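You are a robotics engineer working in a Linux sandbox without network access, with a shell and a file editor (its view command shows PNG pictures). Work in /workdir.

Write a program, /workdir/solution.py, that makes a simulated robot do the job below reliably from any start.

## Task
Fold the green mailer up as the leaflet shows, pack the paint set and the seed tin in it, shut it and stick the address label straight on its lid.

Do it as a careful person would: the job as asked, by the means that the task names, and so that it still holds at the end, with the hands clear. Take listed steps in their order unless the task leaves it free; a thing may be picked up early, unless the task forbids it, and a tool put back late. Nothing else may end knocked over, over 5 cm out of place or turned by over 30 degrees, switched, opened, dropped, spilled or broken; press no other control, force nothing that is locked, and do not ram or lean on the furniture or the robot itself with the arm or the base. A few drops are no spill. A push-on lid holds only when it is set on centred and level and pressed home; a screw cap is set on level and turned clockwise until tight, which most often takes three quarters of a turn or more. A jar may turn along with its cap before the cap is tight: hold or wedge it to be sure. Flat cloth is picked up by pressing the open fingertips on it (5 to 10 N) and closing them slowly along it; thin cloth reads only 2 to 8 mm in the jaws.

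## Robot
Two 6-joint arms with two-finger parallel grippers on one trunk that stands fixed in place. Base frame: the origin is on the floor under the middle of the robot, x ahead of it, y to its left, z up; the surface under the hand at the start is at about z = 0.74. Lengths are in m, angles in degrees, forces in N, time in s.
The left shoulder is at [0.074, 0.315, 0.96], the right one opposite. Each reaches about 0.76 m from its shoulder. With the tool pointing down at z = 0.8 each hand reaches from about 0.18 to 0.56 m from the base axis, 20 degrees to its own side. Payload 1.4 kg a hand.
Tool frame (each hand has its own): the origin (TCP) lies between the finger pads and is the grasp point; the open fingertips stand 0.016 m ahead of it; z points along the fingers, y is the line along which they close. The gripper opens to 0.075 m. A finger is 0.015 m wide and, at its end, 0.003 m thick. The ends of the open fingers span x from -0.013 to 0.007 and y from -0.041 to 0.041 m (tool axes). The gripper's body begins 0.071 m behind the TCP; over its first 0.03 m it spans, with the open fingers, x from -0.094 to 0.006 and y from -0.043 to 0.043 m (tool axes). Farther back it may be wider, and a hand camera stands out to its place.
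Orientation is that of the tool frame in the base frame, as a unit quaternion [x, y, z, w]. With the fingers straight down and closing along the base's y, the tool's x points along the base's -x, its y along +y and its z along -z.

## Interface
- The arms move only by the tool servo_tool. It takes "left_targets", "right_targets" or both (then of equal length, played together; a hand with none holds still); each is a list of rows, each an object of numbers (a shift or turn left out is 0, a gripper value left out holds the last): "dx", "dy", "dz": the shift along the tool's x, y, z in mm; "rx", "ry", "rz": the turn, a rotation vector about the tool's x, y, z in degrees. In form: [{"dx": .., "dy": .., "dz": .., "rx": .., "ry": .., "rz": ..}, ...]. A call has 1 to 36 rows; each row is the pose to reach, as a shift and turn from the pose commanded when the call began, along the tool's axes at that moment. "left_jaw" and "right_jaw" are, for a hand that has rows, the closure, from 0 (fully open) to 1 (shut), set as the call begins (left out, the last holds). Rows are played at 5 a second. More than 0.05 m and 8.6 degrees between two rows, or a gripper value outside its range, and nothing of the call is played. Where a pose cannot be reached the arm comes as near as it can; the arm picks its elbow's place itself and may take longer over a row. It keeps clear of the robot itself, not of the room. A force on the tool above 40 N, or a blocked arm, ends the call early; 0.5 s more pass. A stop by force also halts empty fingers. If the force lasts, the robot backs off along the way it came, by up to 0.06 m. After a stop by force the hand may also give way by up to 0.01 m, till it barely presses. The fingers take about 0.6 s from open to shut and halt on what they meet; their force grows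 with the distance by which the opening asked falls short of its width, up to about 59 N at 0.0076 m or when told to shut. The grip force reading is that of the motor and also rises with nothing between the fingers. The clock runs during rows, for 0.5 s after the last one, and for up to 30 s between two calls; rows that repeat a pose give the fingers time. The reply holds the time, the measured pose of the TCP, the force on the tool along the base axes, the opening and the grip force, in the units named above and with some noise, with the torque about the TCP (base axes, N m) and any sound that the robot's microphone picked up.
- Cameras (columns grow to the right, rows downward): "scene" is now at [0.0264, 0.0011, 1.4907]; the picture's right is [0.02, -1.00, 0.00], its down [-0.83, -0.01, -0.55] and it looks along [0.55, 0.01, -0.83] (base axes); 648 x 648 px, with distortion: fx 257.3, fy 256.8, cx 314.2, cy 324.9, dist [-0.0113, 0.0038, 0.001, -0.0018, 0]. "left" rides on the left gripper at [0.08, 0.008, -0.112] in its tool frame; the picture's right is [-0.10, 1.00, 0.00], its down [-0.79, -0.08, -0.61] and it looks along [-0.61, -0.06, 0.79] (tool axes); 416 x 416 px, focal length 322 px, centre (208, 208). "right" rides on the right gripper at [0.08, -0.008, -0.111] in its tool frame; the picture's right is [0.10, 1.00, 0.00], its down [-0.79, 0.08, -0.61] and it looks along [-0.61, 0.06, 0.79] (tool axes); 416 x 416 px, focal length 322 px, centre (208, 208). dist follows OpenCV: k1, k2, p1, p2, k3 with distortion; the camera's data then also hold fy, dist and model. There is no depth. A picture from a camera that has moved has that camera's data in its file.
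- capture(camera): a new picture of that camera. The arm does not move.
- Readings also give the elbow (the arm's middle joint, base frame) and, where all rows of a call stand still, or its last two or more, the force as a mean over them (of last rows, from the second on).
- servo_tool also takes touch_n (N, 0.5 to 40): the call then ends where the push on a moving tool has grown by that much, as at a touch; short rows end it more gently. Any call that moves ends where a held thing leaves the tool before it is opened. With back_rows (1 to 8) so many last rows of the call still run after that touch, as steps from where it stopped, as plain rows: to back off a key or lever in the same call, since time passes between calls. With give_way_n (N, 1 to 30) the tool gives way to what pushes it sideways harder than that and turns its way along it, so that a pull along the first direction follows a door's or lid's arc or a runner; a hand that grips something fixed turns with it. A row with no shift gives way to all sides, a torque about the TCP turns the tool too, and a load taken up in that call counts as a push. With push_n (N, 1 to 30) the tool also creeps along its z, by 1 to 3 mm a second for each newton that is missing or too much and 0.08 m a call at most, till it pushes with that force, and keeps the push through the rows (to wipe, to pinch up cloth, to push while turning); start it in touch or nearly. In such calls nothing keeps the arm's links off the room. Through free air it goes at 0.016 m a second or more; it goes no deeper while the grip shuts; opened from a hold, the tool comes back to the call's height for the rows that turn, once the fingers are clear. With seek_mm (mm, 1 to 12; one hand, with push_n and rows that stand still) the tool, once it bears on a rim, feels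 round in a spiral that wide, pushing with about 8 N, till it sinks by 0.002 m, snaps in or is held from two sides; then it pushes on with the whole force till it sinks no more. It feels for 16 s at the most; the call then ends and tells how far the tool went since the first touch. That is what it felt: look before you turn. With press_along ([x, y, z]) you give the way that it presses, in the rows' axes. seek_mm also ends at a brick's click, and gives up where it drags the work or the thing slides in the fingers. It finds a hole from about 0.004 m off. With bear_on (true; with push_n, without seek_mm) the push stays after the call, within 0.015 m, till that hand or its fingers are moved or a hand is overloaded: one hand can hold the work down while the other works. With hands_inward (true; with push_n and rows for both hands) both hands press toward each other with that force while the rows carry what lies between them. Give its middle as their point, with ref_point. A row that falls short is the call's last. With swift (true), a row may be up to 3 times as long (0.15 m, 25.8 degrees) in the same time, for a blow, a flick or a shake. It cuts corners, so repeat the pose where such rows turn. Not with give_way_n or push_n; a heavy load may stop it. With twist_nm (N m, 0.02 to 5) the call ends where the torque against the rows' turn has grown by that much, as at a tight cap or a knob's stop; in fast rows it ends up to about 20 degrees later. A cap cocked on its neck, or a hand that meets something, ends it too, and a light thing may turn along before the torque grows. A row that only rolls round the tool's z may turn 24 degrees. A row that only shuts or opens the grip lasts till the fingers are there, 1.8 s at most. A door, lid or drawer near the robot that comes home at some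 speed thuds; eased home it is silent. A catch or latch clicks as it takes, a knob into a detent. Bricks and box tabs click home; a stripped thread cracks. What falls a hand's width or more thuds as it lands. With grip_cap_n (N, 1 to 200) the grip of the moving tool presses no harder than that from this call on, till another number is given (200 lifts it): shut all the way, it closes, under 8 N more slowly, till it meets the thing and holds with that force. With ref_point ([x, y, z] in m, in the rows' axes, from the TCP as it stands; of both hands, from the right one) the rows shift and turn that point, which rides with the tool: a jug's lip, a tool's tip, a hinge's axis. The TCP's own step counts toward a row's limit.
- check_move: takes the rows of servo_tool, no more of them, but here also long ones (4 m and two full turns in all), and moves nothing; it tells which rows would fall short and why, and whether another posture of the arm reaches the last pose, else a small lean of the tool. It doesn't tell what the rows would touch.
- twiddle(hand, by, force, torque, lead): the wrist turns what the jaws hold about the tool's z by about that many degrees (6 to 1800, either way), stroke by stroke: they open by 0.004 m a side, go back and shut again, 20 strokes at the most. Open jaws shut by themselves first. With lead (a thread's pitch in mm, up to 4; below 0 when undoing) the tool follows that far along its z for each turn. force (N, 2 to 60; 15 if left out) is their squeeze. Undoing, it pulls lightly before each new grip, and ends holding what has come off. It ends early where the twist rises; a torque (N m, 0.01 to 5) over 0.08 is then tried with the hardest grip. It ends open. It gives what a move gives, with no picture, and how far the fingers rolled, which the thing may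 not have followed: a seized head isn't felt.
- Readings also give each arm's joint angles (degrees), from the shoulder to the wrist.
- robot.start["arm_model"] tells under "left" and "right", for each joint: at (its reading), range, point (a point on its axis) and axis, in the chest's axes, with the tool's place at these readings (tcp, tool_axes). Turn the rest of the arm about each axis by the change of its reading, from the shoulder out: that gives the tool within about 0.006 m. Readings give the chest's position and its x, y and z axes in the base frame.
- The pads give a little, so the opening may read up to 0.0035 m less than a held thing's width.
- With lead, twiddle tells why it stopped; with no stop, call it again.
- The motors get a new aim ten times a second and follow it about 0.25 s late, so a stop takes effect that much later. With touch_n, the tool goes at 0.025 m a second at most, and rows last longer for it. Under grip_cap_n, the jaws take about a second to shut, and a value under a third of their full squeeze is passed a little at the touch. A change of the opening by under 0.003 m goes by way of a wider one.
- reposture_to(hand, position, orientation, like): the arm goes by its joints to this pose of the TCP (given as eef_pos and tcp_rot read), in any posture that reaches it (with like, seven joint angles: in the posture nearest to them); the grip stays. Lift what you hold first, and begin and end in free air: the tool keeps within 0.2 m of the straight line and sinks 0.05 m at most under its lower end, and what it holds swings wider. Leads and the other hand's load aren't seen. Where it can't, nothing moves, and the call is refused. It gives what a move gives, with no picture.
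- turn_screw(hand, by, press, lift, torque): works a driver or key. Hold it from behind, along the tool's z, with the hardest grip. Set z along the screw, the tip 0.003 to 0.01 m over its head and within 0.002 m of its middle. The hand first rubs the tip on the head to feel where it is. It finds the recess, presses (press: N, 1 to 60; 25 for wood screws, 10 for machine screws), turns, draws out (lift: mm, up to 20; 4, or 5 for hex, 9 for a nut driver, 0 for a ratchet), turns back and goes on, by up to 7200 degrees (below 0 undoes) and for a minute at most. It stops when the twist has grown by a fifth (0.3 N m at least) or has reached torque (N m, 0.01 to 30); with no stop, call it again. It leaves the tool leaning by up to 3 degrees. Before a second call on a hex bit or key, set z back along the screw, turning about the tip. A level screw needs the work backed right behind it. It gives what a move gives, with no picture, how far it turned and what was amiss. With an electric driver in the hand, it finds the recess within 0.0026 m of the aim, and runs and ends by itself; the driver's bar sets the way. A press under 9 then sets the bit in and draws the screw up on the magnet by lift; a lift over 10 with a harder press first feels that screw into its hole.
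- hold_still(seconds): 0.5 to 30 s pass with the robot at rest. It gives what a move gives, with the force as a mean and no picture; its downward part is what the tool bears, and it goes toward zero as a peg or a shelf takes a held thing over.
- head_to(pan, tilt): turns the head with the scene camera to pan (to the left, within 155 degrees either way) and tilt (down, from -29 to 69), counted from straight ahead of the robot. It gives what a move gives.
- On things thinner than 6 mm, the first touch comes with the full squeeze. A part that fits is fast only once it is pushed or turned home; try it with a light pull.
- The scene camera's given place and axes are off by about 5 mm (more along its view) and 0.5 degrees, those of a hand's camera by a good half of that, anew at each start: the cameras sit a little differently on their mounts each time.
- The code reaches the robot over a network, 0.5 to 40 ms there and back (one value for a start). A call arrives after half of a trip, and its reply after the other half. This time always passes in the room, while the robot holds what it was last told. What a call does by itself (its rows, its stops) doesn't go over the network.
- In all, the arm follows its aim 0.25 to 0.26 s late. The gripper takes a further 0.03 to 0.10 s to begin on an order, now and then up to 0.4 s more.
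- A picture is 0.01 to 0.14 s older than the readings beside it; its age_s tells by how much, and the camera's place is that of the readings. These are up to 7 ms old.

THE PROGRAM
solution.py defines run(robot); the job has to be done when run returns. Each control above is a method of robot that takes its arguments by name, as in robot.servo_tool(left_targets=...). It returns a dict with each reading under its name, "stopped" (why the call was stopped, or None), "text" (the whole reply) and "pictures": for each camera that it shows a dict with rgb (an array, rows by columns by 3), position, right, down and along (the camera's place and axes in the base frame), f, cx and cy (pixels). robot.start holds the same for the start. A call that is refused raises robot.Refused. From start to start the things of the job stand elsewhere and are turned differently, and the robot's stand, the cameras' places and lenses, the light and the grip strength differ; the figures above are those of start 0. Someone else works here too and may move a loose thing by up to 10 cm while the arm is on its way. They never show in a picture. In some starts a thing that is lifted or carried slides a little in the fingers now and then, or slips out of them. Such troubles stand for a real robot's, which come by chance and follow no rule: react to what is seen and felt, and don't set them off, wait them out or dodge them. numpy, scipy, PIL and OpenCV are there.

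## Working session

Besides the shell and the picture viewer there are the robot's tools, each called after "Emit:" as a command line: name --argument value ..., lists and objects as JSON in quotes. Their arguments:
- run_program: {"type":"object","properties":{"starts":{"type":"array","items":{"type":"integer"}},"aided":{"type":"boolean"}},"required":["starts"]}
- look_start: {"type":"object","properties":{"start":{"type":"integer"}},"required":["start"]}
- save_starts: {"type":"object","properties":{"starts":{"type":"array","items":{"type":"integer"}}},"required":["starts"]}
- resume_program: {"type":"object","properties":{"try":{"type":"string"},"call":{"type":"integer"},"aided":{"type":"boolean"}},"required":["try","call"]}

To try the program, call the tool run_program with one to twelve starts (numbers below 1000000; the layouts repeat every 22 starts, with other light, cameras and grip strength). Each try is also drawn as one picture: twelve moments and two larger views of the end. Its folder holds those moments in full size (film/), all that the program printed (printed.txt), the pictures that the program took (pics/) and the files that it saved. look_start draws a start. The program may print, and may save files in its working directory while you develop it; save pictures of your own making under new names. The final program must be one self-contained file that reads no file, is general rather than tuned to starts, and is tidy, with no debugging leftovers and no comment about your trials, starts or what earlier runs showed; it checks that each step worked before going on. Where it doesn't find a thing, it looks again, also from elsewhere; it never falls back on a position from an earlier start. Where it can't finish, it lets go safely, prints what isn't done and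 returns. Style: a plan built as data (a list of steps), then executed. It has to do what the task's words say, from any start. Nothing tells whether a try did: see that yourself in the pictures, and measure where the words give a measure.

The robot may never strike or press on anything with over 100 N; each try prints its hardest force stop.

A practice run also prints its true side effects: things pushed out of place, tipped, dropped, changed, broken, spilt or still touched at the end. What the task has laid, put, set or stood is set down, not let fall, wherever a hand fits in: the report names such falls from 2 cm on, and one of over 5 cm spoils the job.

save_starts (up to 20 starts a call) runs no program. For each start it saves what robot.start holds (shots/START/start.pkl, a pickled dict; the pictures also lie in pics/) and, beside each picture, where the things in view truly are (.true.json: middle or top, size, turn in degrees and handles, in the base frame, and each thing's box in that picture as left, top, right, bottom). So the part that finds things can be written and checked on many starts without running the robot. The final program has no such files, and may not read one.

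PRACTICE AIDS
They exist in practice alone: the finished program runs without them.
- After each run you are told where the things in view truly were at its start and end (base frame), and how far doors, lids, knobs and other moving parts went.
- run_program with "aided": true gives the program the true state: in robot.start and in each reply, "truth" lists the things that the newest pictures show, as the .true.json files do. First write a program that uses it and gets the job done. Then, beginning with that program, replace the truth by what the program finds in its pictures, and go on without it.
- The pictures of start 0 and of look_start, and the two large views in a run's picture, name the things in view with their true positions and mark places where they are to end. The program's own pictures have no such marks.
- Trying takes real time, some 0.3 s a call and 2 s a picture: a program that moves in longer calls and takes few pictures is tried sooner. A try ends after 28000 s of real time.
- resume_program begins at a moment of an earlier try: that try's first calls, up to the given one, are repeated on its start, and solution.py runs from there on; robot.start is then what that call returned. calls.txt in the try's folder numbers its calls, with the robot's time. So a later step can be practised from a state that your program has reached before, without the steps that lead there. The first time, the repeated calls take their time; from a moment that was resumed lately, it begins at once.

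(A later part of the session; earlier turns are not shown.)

View /workdir/tmp/a.png

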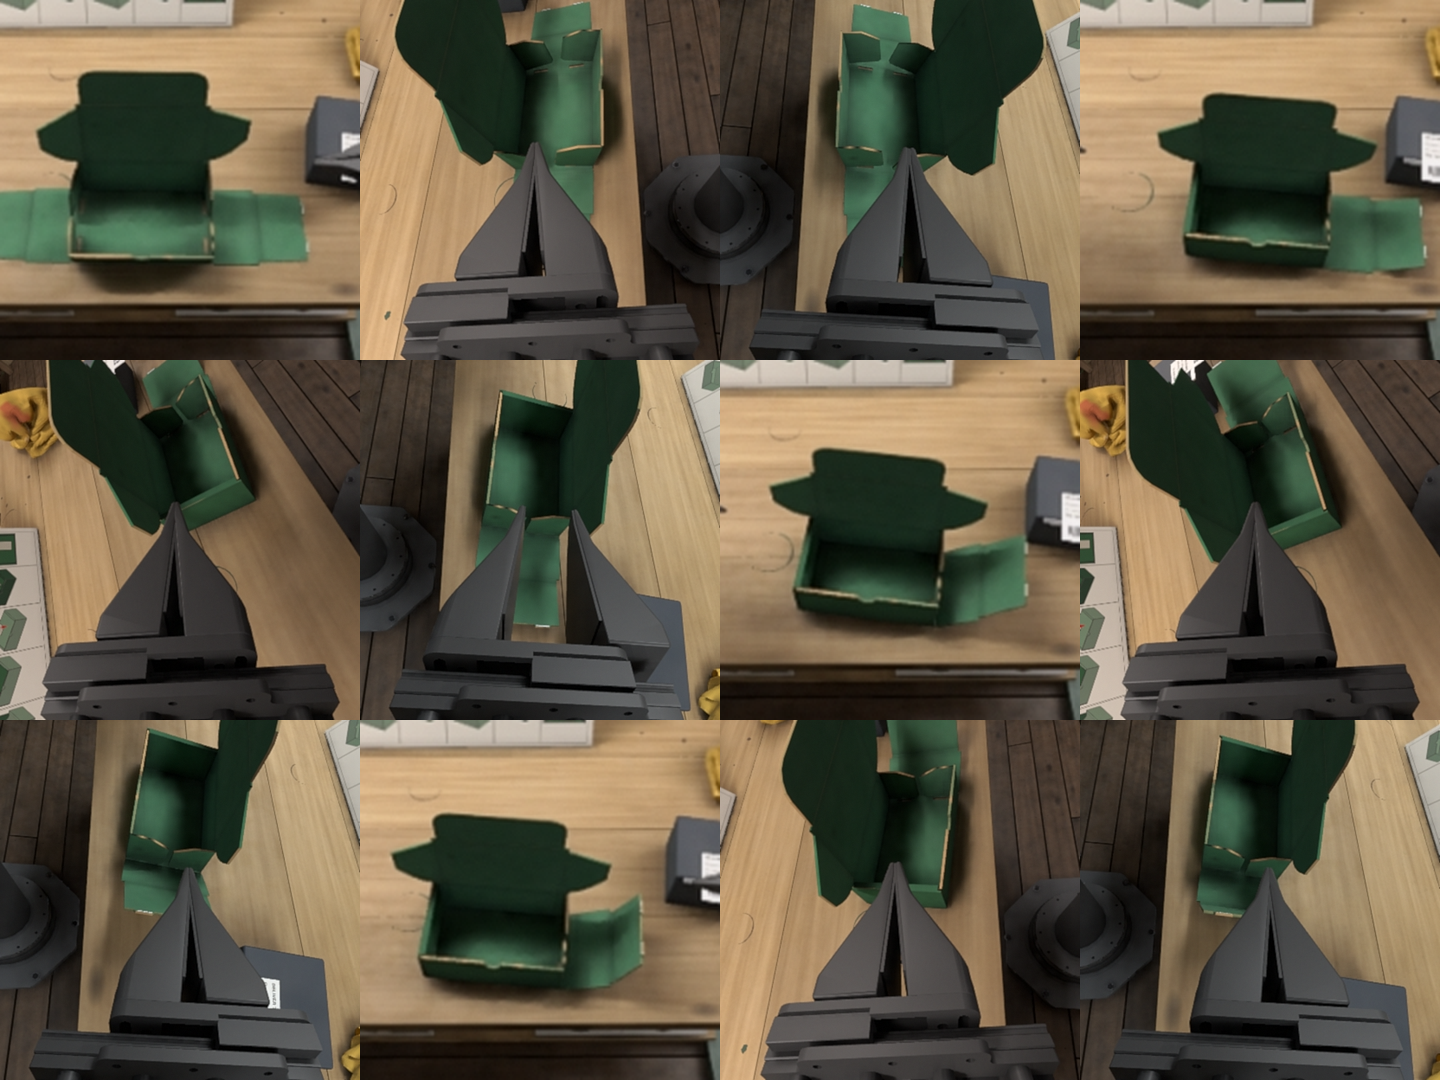

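```bash
cd /workdir; wc -l src/*; cat src/d_cell.py src/f_touch.py
```

```text
   320 src/a_base.py
   257 src/b_sight.py
   117 src/c_things.py
   268 src/d_cell.py
    62 src/e_survey.py
   209 src/f_touch.py
   255 src/g_fold.py
   171 src/g_slide.py
   178 src/h_pack.py
   147 src/i_shut.py
   128 src/j_label.py
   201 src/k_plan.py
  2313 total


# --------------------------------------------------------------------------------------- motion

DOWN = turn('y', 180)                    # fingers down, hand camera towards the robot
PARK = {hand: np.array([-56 * SIDE[hand], 9, 91, 78, 0, -16 * SIDE[hand]], float) for hand in HANDS}
STAND = Block(shift(0, 0, 0.796), (0.325, 1.0, 0.2))
MAST = Block(shift(-0.02, 0, 1.2), (0.16, 0.14, 0.8))
HEAD = np.array([0.03, 0, 1.49])
OPEN = 75                                # mm
TIP = np.array([0, 0, 0.014])
JOINT_STEP = np.array([5, 5, 5, 6.5, 6.5, 7.5])      # degrees a row, in free air
NO_FORCE = np.zeros(3)
Way = namedtuple('Way', 'pose force opening', defaults=[NO_FORCE, 0])


class Cell:
    """The robot, with what is known about its arms and the things on the table."""

    def __init__(self, robot):
        self.robot, self.reply = robot, robot.start
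        self.arms = {hand: Arm(hand) for hand in HANDS}
        self.mounts = {hand: inverse(self.read_pose(hand)) @ given_pose(robot.start['pictures'][hand])
                       for hand in HANDS}
        self.opening = {hand: robot.start[hand + '_grip_width'] / MM for hand in HANDS}
        self.command, self.aim, self.force, self.lag = {}, {}, {}, {}
        self.scene_error = np.eye(4)
        self.blocks = {'stand': STAND, 'mast': MAST}
        self.mailer, self.table_edge = Mailer(), None
        self.clicks = 0
        self.locked = set()              # creases that are held and mostly hidden
        self.unsure = set()              # hands whose last command is not known exactly
        self.taken_from = {}             # where a hand took what it carries
        self.last_seen = {}              # where a carried thing was when it left the hand
        self.found = set()               # things seen from near by and not touched since
        self.packed = {}                 # things seen in the box, in the mailer's frame
        self.forget_commands(HANDS)

    def read_pose(self, hand):
        pose = shift(self.reply[hand + '_eef_pos'])
        pose[:3, :3] = Rotation.from_quat(self.reply[hand + '_tcp_rot']).as_matrix()
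        return pose

    def joints(self, hand):
        return self.arms[hand].read_joints(self.read_pose(hand))

    def pose(self, hand):
        return self.arms[hand].pose(self.joints(hand))

    def aimed(self, hand):
        return self.arms[hand].pose(self.aim[hand])

    def push(self, hand):
        arm = self.arms[hand]
        return arm.push(self.joints(hand), arm.read_joints(self.command[hand]) - self.lag[hand] * arm.FRICTION)

    def grip(self, hand):
        return self.reply[hand + '_grip_width'] / MM

    def idle(self, hand):
        return hand not in self.taken_from and self.room(hand, self.aim[hand], 0, self.mailer) > 0.022

    def forget_commands(self, hands):
        for hand in hands:
            self.command[hand], self.aim[hand] = self.read_pose(hand), self.joints(hand)
            self.force[hand], self.lag[hand] = NO_FORCE, np.zeros(6)
            self.unsure.add(hand)

    def restate_command(self, hand):
        """Rows count from the last command, which a stop leaves uncertain; this gives it anew."""
        pose = self.command[hand]
        with suppress(self.robot.Refused):
            self.reply = self.robot.reposture_to(hand=hand, position=pose[:3, 3].tolist(),
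                                                 orientation=Rotation.from_matrix(pose[:3, :3]).as_quat().tolist(),
                                                 like=list(map(float, self.reply[hand + '_joint angles'])))
            self.unsure.discard(hand)

    def wait(self, seconds):
        self.reply = self.robot.hold_still(seconds=seconds)
        self.clicks += 'click' in self.reply['text']

    def look(self, camera):
        picture = self.robot.capture(camera=camera)['pictures'][camera]
        joints = {hand: self.joints(hand) for hand in HANDS}
        if camera in HANDS:
            joints[camera] = self.arms[camera].read_joints(given_pose(picture) @ inverse(self.mounts[camera]))
            pose = self.eye(camera, joints[camera], self.arms[camera].error)
        else:
            pose = given_pose(picture) @ self.scene_error
        view = View(picture, pose, [self.arms[hand].balls(joints[hand], self.grip(hand)) for hand in HANDS])
        view.joints = joints.get(camera)
        return view

    def eye(self, hand, q, error):
        return self.arms[hand].pose(q, error) @ self.mounts[hand] @ rigid(error[11:14] * MM, error[14:17])

    def room(self, hand, q, opening, mailer, touching=False, skip=()):
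        """The arm's least distance from the table, the things on it and the mailer. With `touching`
        the ends of the fingers may be at the table and the mailer."""
        centres, radii = self.arms[hand].balls(np.nan_to_num(q), opening)
        gaps = np.minimum(centres[..., 2] - TABLE, mailer.distance(centres, skip))
        for name, block in self.packed.items():
            if name not in skip:
                gaps = np.minimum(gaps, block.distance(apply(inverse(mailer.pose), centres)))
        if touching:
            gaps[..., :8] += np.repeat([0.1, 0.016, 0.011, 0.005], 2)
        for name, block in self.blocks.items():
            if name not in skip:
                gaps = np.minimum(gaps, block.distance(centres))
        return (gaps - radii).min(-1)

    def apart(self, q, opening=None):
        (a, a_radii), (b, b_radii) = [self.arms[hand].balls(q[hand], (opening or self.opening)[hand], True) for hand in HANDS]
        squares = (a * a).sum(-1)[..., None] + (b * b).sum(-1)[..., None, :] - 2 * a @ np.swapaxes(b, -1, -2)
        return (np.sqrt(np.abs(squares)) - a_radii[:, None] - b_radii).min((-1, -2))

    def commands(self, tracks, slowness):
        """Rows that the servo takes, as (number in the tracks, {hand: (pose, lag)})."""
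        rows, last = [], {hand: (self.command[hand], self.lag[hand]) for hand in tracks}
        led = {hand: self.aim[hand] + self.arms[hand].lead(self.aim[hand], self.force[hand]) for hand in tracks}
        for number, together in enumerate(zip(*tracks.values())):
            count, now = 0, {}
            for hand, (q, force) in zip(tracks, together):
                arm = self.arms[hand]
                step = q + arm.lead(q, force) - led[hand]
                led[hand], lag = led[hand] + step, np.clip(last[hand][1] + step / 0.15, -1, 1)
                if arm.slack(led[hand]) < -2:
                    raise Trouble(f'the {hand} hand cannot reach')
                now[hand] = arm.read_pose(led[hand] + lag * arm.FRICTION), lag
                change = inverse(last[hand][0]) @ now[hand][0]
                count = max(count, np.linalg.norm(change[:3, 3]) / 0.048,
                            np.linalg.norm(rotation_vector(change)) / 8.2, arm.haste(q, step) / 50)
            for share in np.linspace(0, 1, (int(count) + 1) * slowness + 1)[1:]:
                rows.append((number, {hand: (between(last[hand][0], pose, [share])[0], lag)
                                      for hand, (pose, lag) in now.items()}))
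            last = now
        return rows

    def play(self, tracks, jaws=None, slowness=1, patience=8, **options):
        """Plays, for each hand given, a track of (joint angles, force); `jaws` are openings in mm.
        After a jolt that stops the robot and then is gone, the rest is played more slowly. It is also
        played on where the robot stops because card slides between fingers that carry nothing."""
        rows = self.commands(tracks, slowness)
        still = {hand: [(self.aim[hand], self.force[hand])] for hand in HANDS if hand not in tracks}
        closures = {hand + '_jaw': float(np.clip(1 - opening / OPEN, 0, 1)) for hand, opening in (jaws or {}).items()}
        while rows:
            steps = {hand: inverse(self.command[hand]) @ [row[hand][0] for _, row in rows[:36]] for hand in tracks}
            count = min(np.cumprod(np.linalg.norm(rotation_vector(s), axis=1) < 120).sum() for s in steps.values())
            targets = {hand + '_targets': [dict(zip(('dx', 'dy', 'dz', 'rx', 'ry', 'rz'), map(float, row)))
                                           for row in np.c_[s[:, :3, 3] / MM, rotation_vector(s)][:count]]
                       for hand, s in steps.items()}
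            verdict = self.robot.check_move(**targets)['text']
            if 'fall short' in verdict:
                raise Trouble(verdict)
            self.reply = self.robot.servo_tool(**targets, **closures, **options)
            self.opening.update(jaws or {})
            self.clicks += 'click' in self.reply['text']
            stopped = self.reply['stopped']
            if stopped:
                self.forget_commands(HANDS)
                why = re.search(r'row (\d+) \((\w+) hand\): the (force|held thing)', stopped)
                if not why or not patience or np.linalg.norm(self.reply[why[2] + '_force']) > 25:
                    raise Trouble(stopped)
                jolt = why[3] == 'force'
                if slowness > 2 if jolt else self.arms[why[2]].load:
                    raise Trouble(stopped)
                first = rows[np.clip(int(why[1]) - 2 * jolt, 0, count - 1)][0]
                self.play(still, slowness=3)
                return self.play({hand: track[first:] for hand, track in tracks.items()}, jaws,
                                 slowness + jolt, patience - 1, **options)
            if 'out of reach' in self.reply['text']:
                self.forget_commands(tracks)
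                raise Trouble('a move fell short')
            for hand, (pose, lag) in rows[count - 1][1].items():
                self.command[hand], self.lag[hand] = pose, lag
                self.aim[hand], self.force[hand] = tracks[hand][rows[count - 1][0]]
            rows = rows[count:]

    def move(self, ways, speed=0.05, jaws=None, **options):
        """Moves the fingertips of the hands given in straight lines through equally many ways."""
        tracks = {hand: [] for hand in ways}
        last = [Way(self.aimed(hand), self.force[hand]) for hand in ways]
        for together in zip(*ways.values()):
            together = [way if isinstance(way, Way) else Way(way) for way in together]
            count = 1 + int(max(max(np.linalg.norm(apply(b.pose, TIP) - apply(a.pose, TIP)) / (0.2 * speed),
                                    np.linalg.norm(rotation_vector(inverse(a.pose) @ b.pose)) / 5,
                                    np.linalg.norm(b.force - a.force) / 2) for a, b in zip(last, together)))
            share = np.arange(1, count + 1) / count
            for hand, a, b in zip(ways, last, together):
                tracks[hand] += zip(self.arms[hand].joints(between(a.pose, b.pose, share, TIP)),
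                                    a.force + np.outer(share, b.force - a.force))
            last = together
        self.play(tracks, jaws, **options)

    def follow(self, hand, ways, most, **options):
        """Goes through the ways, each time with the push (at most so many newtons) that the last one took.
        Ends early where it takes much more; gives the number of ways gone."""
        extra = 0
        for gone, way in enumerate(ways, 1):
            planned, along = np.linalg.norm(way.force), unit(way.force)
            self.move({hand: [Way(way.pose, along * np.clip(planned + extra, 0, most))]}, jaws={hand: way.opening}, **options)
            extra = self.push(hand) @ along - planned
            if np.linalg.norm(self.push(hand)) > most + 6:
                break
        return gone

    def set_jaws(self, hand, opening, rows=3, **options):
        self.play({hand: [(self.aim[hand], self.force[hand])] * rows}, {hand: opening}, **options)

    def release(self, hand, opening):
        self.set_jaws(hand, opening)
        self.arms[hand].load = []
        del self.taken_from[hand]

    def travel(self, hand, pose, opening=None):
        """Takes the hand through free air to the pose, round whatever is in the way."""
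        arm, start = self.arms[hand], self.aim[hand]
        opening = self.opening[hand] if opening is None else opening
        widest = {**self.opening, hand: max(opening, self.opening[hand])}
        goal = arm.joints(pose)
        if arm.slack(goal) < -2:
            raise Trouble(f'the {hand} hand cannot reach')
        if self.idle(OTHER[hand]) and self.apart({**self.aim, hand: goal}, widest) < 0.04:
            self.park(OTHER[hand])

        def room(q):
            return np.minimum(self.room(hand, q, widest[hand], self.mailer), self.apart({**self.aim, hand: q}, widest))

        def line(stops, step):
            return np.vstack([np.linspace(a, b, 2 + int(np.abs(b - a).max() / step))[1:] for a, b in zip(stops, stops[1:])])

        def shortfall(stops):
            q = np.vstack([start, line(stops, 1.5)])
            gaps, tips = room(q), apply(arm.read_pose(q), TIP)
            wanted = np.minimum.reduce([np.full(len(q), 0.025)] + [
                gaps[end] - 0.003 + 0.2 * np.linalg.norm(tips - tips[end], axis=1) for end in (0, -1)])
            return (wanted - gaps).max()

        random = np.random.default_rng(0)
        ends = (self.aimed(hand), pose)
        routes = [[start, goal]]
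        for size in np.linspace(0.03, 0.25, 300):
            vias = [arm.joints(shift(size * (random.normal(0, 0.4, 3) + (0, 0, 0.7))) @ end
                               @ shift(0, 0, -size * random.random())) for end in ends]
            if random.random() < 0.3:
                vias.insert(1, PARK[hand] / 2 + (start + goal) / 4 + random.normal(0, 15, 6))
            routes.append([start] + [via for via in vias if arm.slack(via) > 0 and random.random() < 0.8] + [goal])
        routes.sort(key=lambda stops: len(line(stops, 1.5)))
        best = (np.inf, None)
        for stops in routes:
            best = min(best, (shortfall(stops), stops), key=lambda pair: pair[0])
            if best[0] <= 0:
                break
        if best[0] > 0.012:
            raise Trouble(f'the {hand} hand has no free way')
        path = np.vstack([start, line(best[1], 1)])
        rows = np.cumsum([0] + [max(np.abs(step / JOINT_STEP).max(), arm.haste(q, step) / 45)
                                for q, step in zip(path, np.diff(path, axis=0))])
        when = np.r_[0.4, np.arange(1.2, rows[-1], 1), rows[-1], rows[-1]]
        self.play({hand: [(q, NO_FORCE) for q in np.transpose([np.interp(when, rows, q) for q in path.T])]},
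                  {hand: opening})
        if hand in self.unsure and room(goal) > 0.015:
            self.restate_command(hand)

    def park(self, *hands):
        for hand in sorted(hands or HANDS, key=lambda hand: -self.aimed(hand)[2, 3]):
            if np.abs(self.aim[hand] - PARK[hand]).max() > 5:
                self.travel(hand, self.arms[hand].pose(PARK[hand]))


# ----------------------------------------------------------------------------- planning of touches

def make_attitudes():
    """Orientations of the tool, from fingers straight down to nearly level."""
    rows = [(heading, lean, roll - heading) for lean in range(0, 90, 10)
            for heading in np.linspace(0, 360, max(1, 4 * round(8 * cos_sin(lean)[1])), endpoint=False)
            for roll in range(0, 360, 15)]
    heading, lean, roll = np.array(rows).T
    return turn('z', heading) @ turn('y', lean) @ turn('z', roll) @ DOWN


def make_hull():
    """Points along the edges of the shut fingers, from TIP."""
    z = np.arange(16, -42, -2)
    back, front, thick = (np.interp(-z, (-16, 0, 22, 48), sizes)
                          for sizes in ((-6, -19, -42, -88), (5, 5.5, 6, 6), (2.4, 4.8, 12, 24)))
    return np.vstack([np.c_[x, side * thick, z] for x in (back, front) for side in (1, -1)]) * MM - TIP


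ATTITUDES, HULL = make_attitudes(), make_hull()

# The fingertips at a spot (x, y of the flat mailer, gap) behind a panel's outer face, pushing with
# so many newtons; without a panel, at a place (x, y, z) in the mailer's frame. With `wedge`, a
# direction (x, y) in that frame, the tips must lead the fingers along it to get under an edge. With
# `point`, a direction (x, y, z), the fingers should point that way.
Touch = namedtuple('Touch', 'mailer panel spot push wedge point', defaults=[0, None, None])


def reach_for(touch, attitudes):
    """The tool's poses for a touch, its force, and how awkwardly the fingers meet the card."""
    hull = apply(attitudes, HULL)
    if touch.panel:
        frame = touch.mailer.frames()[touch.panel]
        spot = apply(inverse(PANELS[touch.panel].hinge), np.array([*touch.spot[:2], CARD / 2]) * MM)
        local = hull @ frame[:3, :3] + spot
        depth = (local[..., 2] - 3 * np.maximum(outside(touch.panel, local), 0)).max(-1).clip(0)
        tips = apply(frame, spot) - np.outer(depth + (CARD / 2 + touch.spot[2]) * MM, frame[:3, 2])
        sunk = (TABLE - tips[:, 2] - hull[..., 2].min(-1)).clip(0)
        tips[:, 2] += sunk
        force, awkward = frame[:3, 2] * touch.push, (depth / 0.03) ** 2 + (sunk / 0.02) ** 2
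    else:
        tips = touch.mailer.at(*touch.spot)[:3, 3] - np.outer(hull[..., 2].min(-1), (0, 0, 1))
        force, awkward = np.array([0, 0, -touch.push]), np.zeros(len(attitudes))
    if touch.wedge:
        ahead = np.where(hull[..., 2] > 18 * MM, hull @ (touch.mailer.pose[:3, :2] @ touch.wedge), -1).max(-1)
        awkward += lack(-ahead, 7 * MM, 18 * MM)
    if touch.point:
        awkward += 8 * (1 - attitudes[:, :3, 2] @ touch.mailer.pose[:3, :3] @ unit(touch.point))
    return shift(tips) @ attitudes @ shift(-TIP), force, awkward


def lack(value, least, plenty):
    return np.maximum((plenty - value) / (plenty - least), 0) ** 2


def strain(cell, hand, poses, force, mailers, other_ways=(), opening=0, skip=()):
    """How ill each pose suits the arm: 0 with reach and room to spare, about 1 at the limit."""
    arm, other = cell.arms[hand], cell.arms[OTHER[hand]]
    q = arm.joints(poses)
    costs = lack(arm.slack(q), 2, 20)
    live = np.flatnonzero(costs < 1.3)
    q = q[live]
    led = q + arm.lead(q, force)
    command = arm.read_pose(led)
    sag = np.linalg.norm((command - arm.read_pose(q))[:, :3, 3], axis=1)
    cost = np.maximum(costs[live], lack(arm.slack(led), 1, 10)) + lack(sag, 0.11, 0.03)
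    cost += lack(STAND.distance(apply(command, (0.087, 0, -0.121))), 0.026, 0.033)
    cost += np.max([lack(cell.room(hand, q, opening, mailer, True, skip), 0.003, 0.018) for mailer in mailers], 0)
    near = np.full(len(q), np.inf)
    for way in other_ways:
        there, jaws = other.joints(way.pose), {hand: opening, OTHER[hand]: way.opening}
        near = np.minimum.reduce([near, cell.apart({hand: q, OTHER[hand]: there}, jaws),
                                  cell.apart({hand: led, OTHER[hand]: there + other.lead(there, way.force)}, jaws)])
    costs[:] = 99
    costs[live] = cost + lack(near, 0.01, 0.05)
    return costs


def plan_stroke(cell, hand, touches, other_ways=()):
    """Ways through the touches on which the hand has most room and turns least, and the worst strain."""
    attitudes = turn('z', touches[0].mailer['yaw']) @ ATTITUDES
    flat = attitudes[:, :3, :3].reshape(-1, 9).astype(np.float32)
    stages, total, last = [], None, None
    for touch in touches:
        poses, force, awkward = reach_for(touch, attitudes)
        costs = strain(cell, hand, poses, force, [touch.mailer], other_ways) + awkward
        kept, came_from = np.argsort(costs)[:700], None
        if stages:
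            sums = total + 0.7 * (3 - flat[kept] @ flat[last].T)
            came_from, total = sums.argmin(1), sums.min(1) + costs[kept]
        else:
            total = costs[kept]
        stages.append((poses[kept], force, costs[kept], came_from))
        last = kept
    ways, worst, choice = [], 0, total.argmin()
    for poses, force, costs, came_from in stages[::-1]:
        ways.insert(0, Way(poses[choice], force))
        worst = max(worst, costs[choice])
        choice = None if came_from is None else came_from[choice]
    return ways, worst


def plan_hold(cell, hand, spots, force, mailers, other_ways=(), away_from=None):
    """The best way to press the mailer down at one of the spots, and its strain."""
    attitudes = turn('z', cell.mailer['yaw']) @ ATTITUDES[ATTITUDES[:, 2, 2] < -0.6]
    poses = np.vstack([reach_for(Touch(cell.mailer, None, (*spot, CARD)[:3]), attitudes)[0] for spot in spots])
    costs = strain(cell, hand, poses, force, mailers, other_ways)
    crowding = 0
    if away_from is not None:
        bodies = apply(poses, Arm.BODY[:, :3] * MM)[:, :, None, :2]
        crowding = lack(np.linalg.norm(bodies - away_from[:, :2], axis=-1).min((1, 2)), 0, 0.15)
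    best = (costs + crowding).argmin()
    return Way(poses[best], force), costs[best]


def arc(start, changes, panel, spot, push=0, to_spot=None, step=12):
    """Touches that follow the mailer from a state to that with the changes."""
    count = max(2, int(max(abs(value - start[key]) for key, value in changes.items()) / step) + 2)
    spots = np.linspace(spot, spot if to_spot is None else to_spot, count)
    return [Touch(start.changed({key: start[key] + share * (value - start[key]) for key, value in changes.items()}),
                  panel, spot, newtons)
            for share, spot, newtons in zip(np.linspace(0, 1, count), spots, np.linspace(*np.resize(push, 2), count))]


def plan_pair(cell, hand, touches, spots, held=slice(None)):
    """A stroke of the hand and a hold of the other one that keep clear of each other, and their strain."""
    mailers, force = [touch.mailer for touch in touches[held]], np.array([0, 0, -14])
    tips = np.array([reach_for(touch, DOWN[None])[0][0, :3, 3] for touch in touches])
    hold, _ = plan_hold(cell, OTHER[hand], spots[:1], force, mailers, away_from=tips)
    ways, worst = plan_stroke(cell, hand, touches, [hold])
    hold, cost = plan_hold(cell, OTHER[hand], spots, force, mailers, ways[::2] + ways[-1:])
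    return ways, hold, max(worst, cost)


def plan_prise(cell, hand, panel, edge, spots):
    """A function that gives the ways on which a finger's pad bears on a flat panel's cut edge, the
    other hand's hold against that, and the worst strain."""
    along, radius, _ = apply(inverse(PANELS[panel].hinge), np.array([*edge, 0]) * MM)
    hinge = cell.mailer.pose @ PANELS[panel].hinge @ shift(along, 0, -CARD / 2 * MM)
    hold_force = hinge[:3, :3] @ (0, 4.5, -17)
    hold, _ = plan_hold(cell, OTHER[hand], spots[:1], hold_force, [cell.mailer],
                        away_from=apply(hinge, [(0, 0, 0), (0, radius, 0)]))

    def way(side, tilt, angle, push=0, lift=0, beyond=0, height=0):
        attitude = turn('x', -8) @ turn('z', 90 - 90 * side) @ DOWN @ turn('y', -tilt)
        point = apply(turn('x', angle), (0, radius + beyond * MM, height * MM))
        return Way(hinge @ shift(point) @ attitude @ shift(-5 * MM, -side * 21 * MM, -16 * MM),
                   (hinge @ turn('x', angle))[:3, :3] @ (0, -push, lift), 42)

    def samples(grip):
        return [way(*grip, 0, 0, -3, 12), way(*grip, 0, 10, -3), way(*grip, 25, 10, 2), way(*grip, 55, 4, 2)]

    worst, grip = min((max(strain(cell, hand, w.pose[None], w.force, [cell.mailer], [hold], w.opening)[0]
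                           for w in samples((side, tilt))) + ((tilt - 10) * radius / 1.8) ** 2, (side, tilt))
                      for side in (1, -1) for tilt in range(0, 41, 5))
    hold, cost = plan_hold(cell, OTHER[hand], spots, hold_force, [cell.mailer], samples(grip))
    return partial(way, *grip), hold, max(worst, cost)


def plan_look(cell, hand, target, distance, heading, elevation=45):
    """A pose from which the hand's camera sees the target past the fingers, from about the
    direction given, and which leaves the scene camera's sight of it free."""
    arm, cameras = cell.arms[hand], ATTITUDES @ cell.mounts[hand]
    sight = cameras[:, :3, :3] @ unit((0, -0.28, 1))
    poses = shift(target - distance * sight - cameras[:, :3, 3]) @ ATTITUDES
    wanted = -apply(turn('z', heading) @ turn('y', -elevation), (1, 0, 0))
    other = Way(cell.aimed(OTHER[hand]), opening=OPEN)
    costs = strain(cell, hand, poses, NO_FORCE, [cell.mailer], [other], OPEN) + 4 * (1 - sight @ wanted)
    best = np.argsort(costs)[:150]
    centres, radii = arm.balls(arm.joints(poses[best]), OPEN)
    ray = unit(HEAD - target)
    aside = (np.linalg.norm(np.cross(centres - target, ray), axis=-1) - radii).min(-1)
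    return poses[best[np.nanargmin(costs[best] + lack(aside, 0.05, 0.17))]]


def watch(cell):
    """Pictures of the mailer from the head and from both sides."""
    target = cell.mailer.at(0, 20, 40)[:3, 3]
    for hand in sorted(HANDS, key=lambda hand: -cell.aimed(hand)[2, 3]):
        with suppress(Trouble):
            cell.travel(hand, plan_look(cell, hand, target, 0.42, -SIDE[hand] * 110))
    return [cell.look(camera) for camera in ('scene', *HANDS)]


def observe(cell, views, hidden=()):
    """Brings the mailer's state up to date, and gives its likeness to the views."""
    creases = [name for name in STEP_TO if 'top' not in name and name not in cell.locked and name not in hidden]
    cell.mailer = fit_mailer(views, cell.mailer, creases)
    return likeness(views, cell.mailer)


def best_ways(cell, hand, options, mailers, other_ways=(), skip=()):
    """Of several lists of ways (the preferred ones first), that with the least strain, and that strain."""
    costs = np.max([strain(cell, hand, np.array([way.pose for way in ways]), ways[0].force, [mailer], other_ways,
                           ways[0].opening, skip) for ways, mailer in zip(zip(*options), mailers)], 0)
    best = (costs + np.linspace(0, 0.3, len(options))).argmin()
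    return options[best], costs[best]


def plan_ridge(cell, hand, mailers, other_ways=()):
    """The best way to press on top of the hand's side of the box with the backs of the fingers."""
    s, level = SIDE[hand], -apply(ATTITUDES, unit((-1, 0, 1)))[:, 2]
    across, _, rise = apply(ATTITUDES, unit((-1, 0, -1))).T
    options = [[Way(cell.mailer.at(s * 87, 0, 67) @ ATTITUDES[i] @ shift(19 * MM, 0, 0), np.array([0, 0, -12]))] * len(mailers)
               for i in np.argsort(-level - s * across) if level[i] > 0.82 and s * across[i] > 0.6 and rise[i] > 0.12]
    ways, cost = best_ways(cell, hand, options, mailers, other_ways, side_panels(hand))
    return ways[0], cost
```

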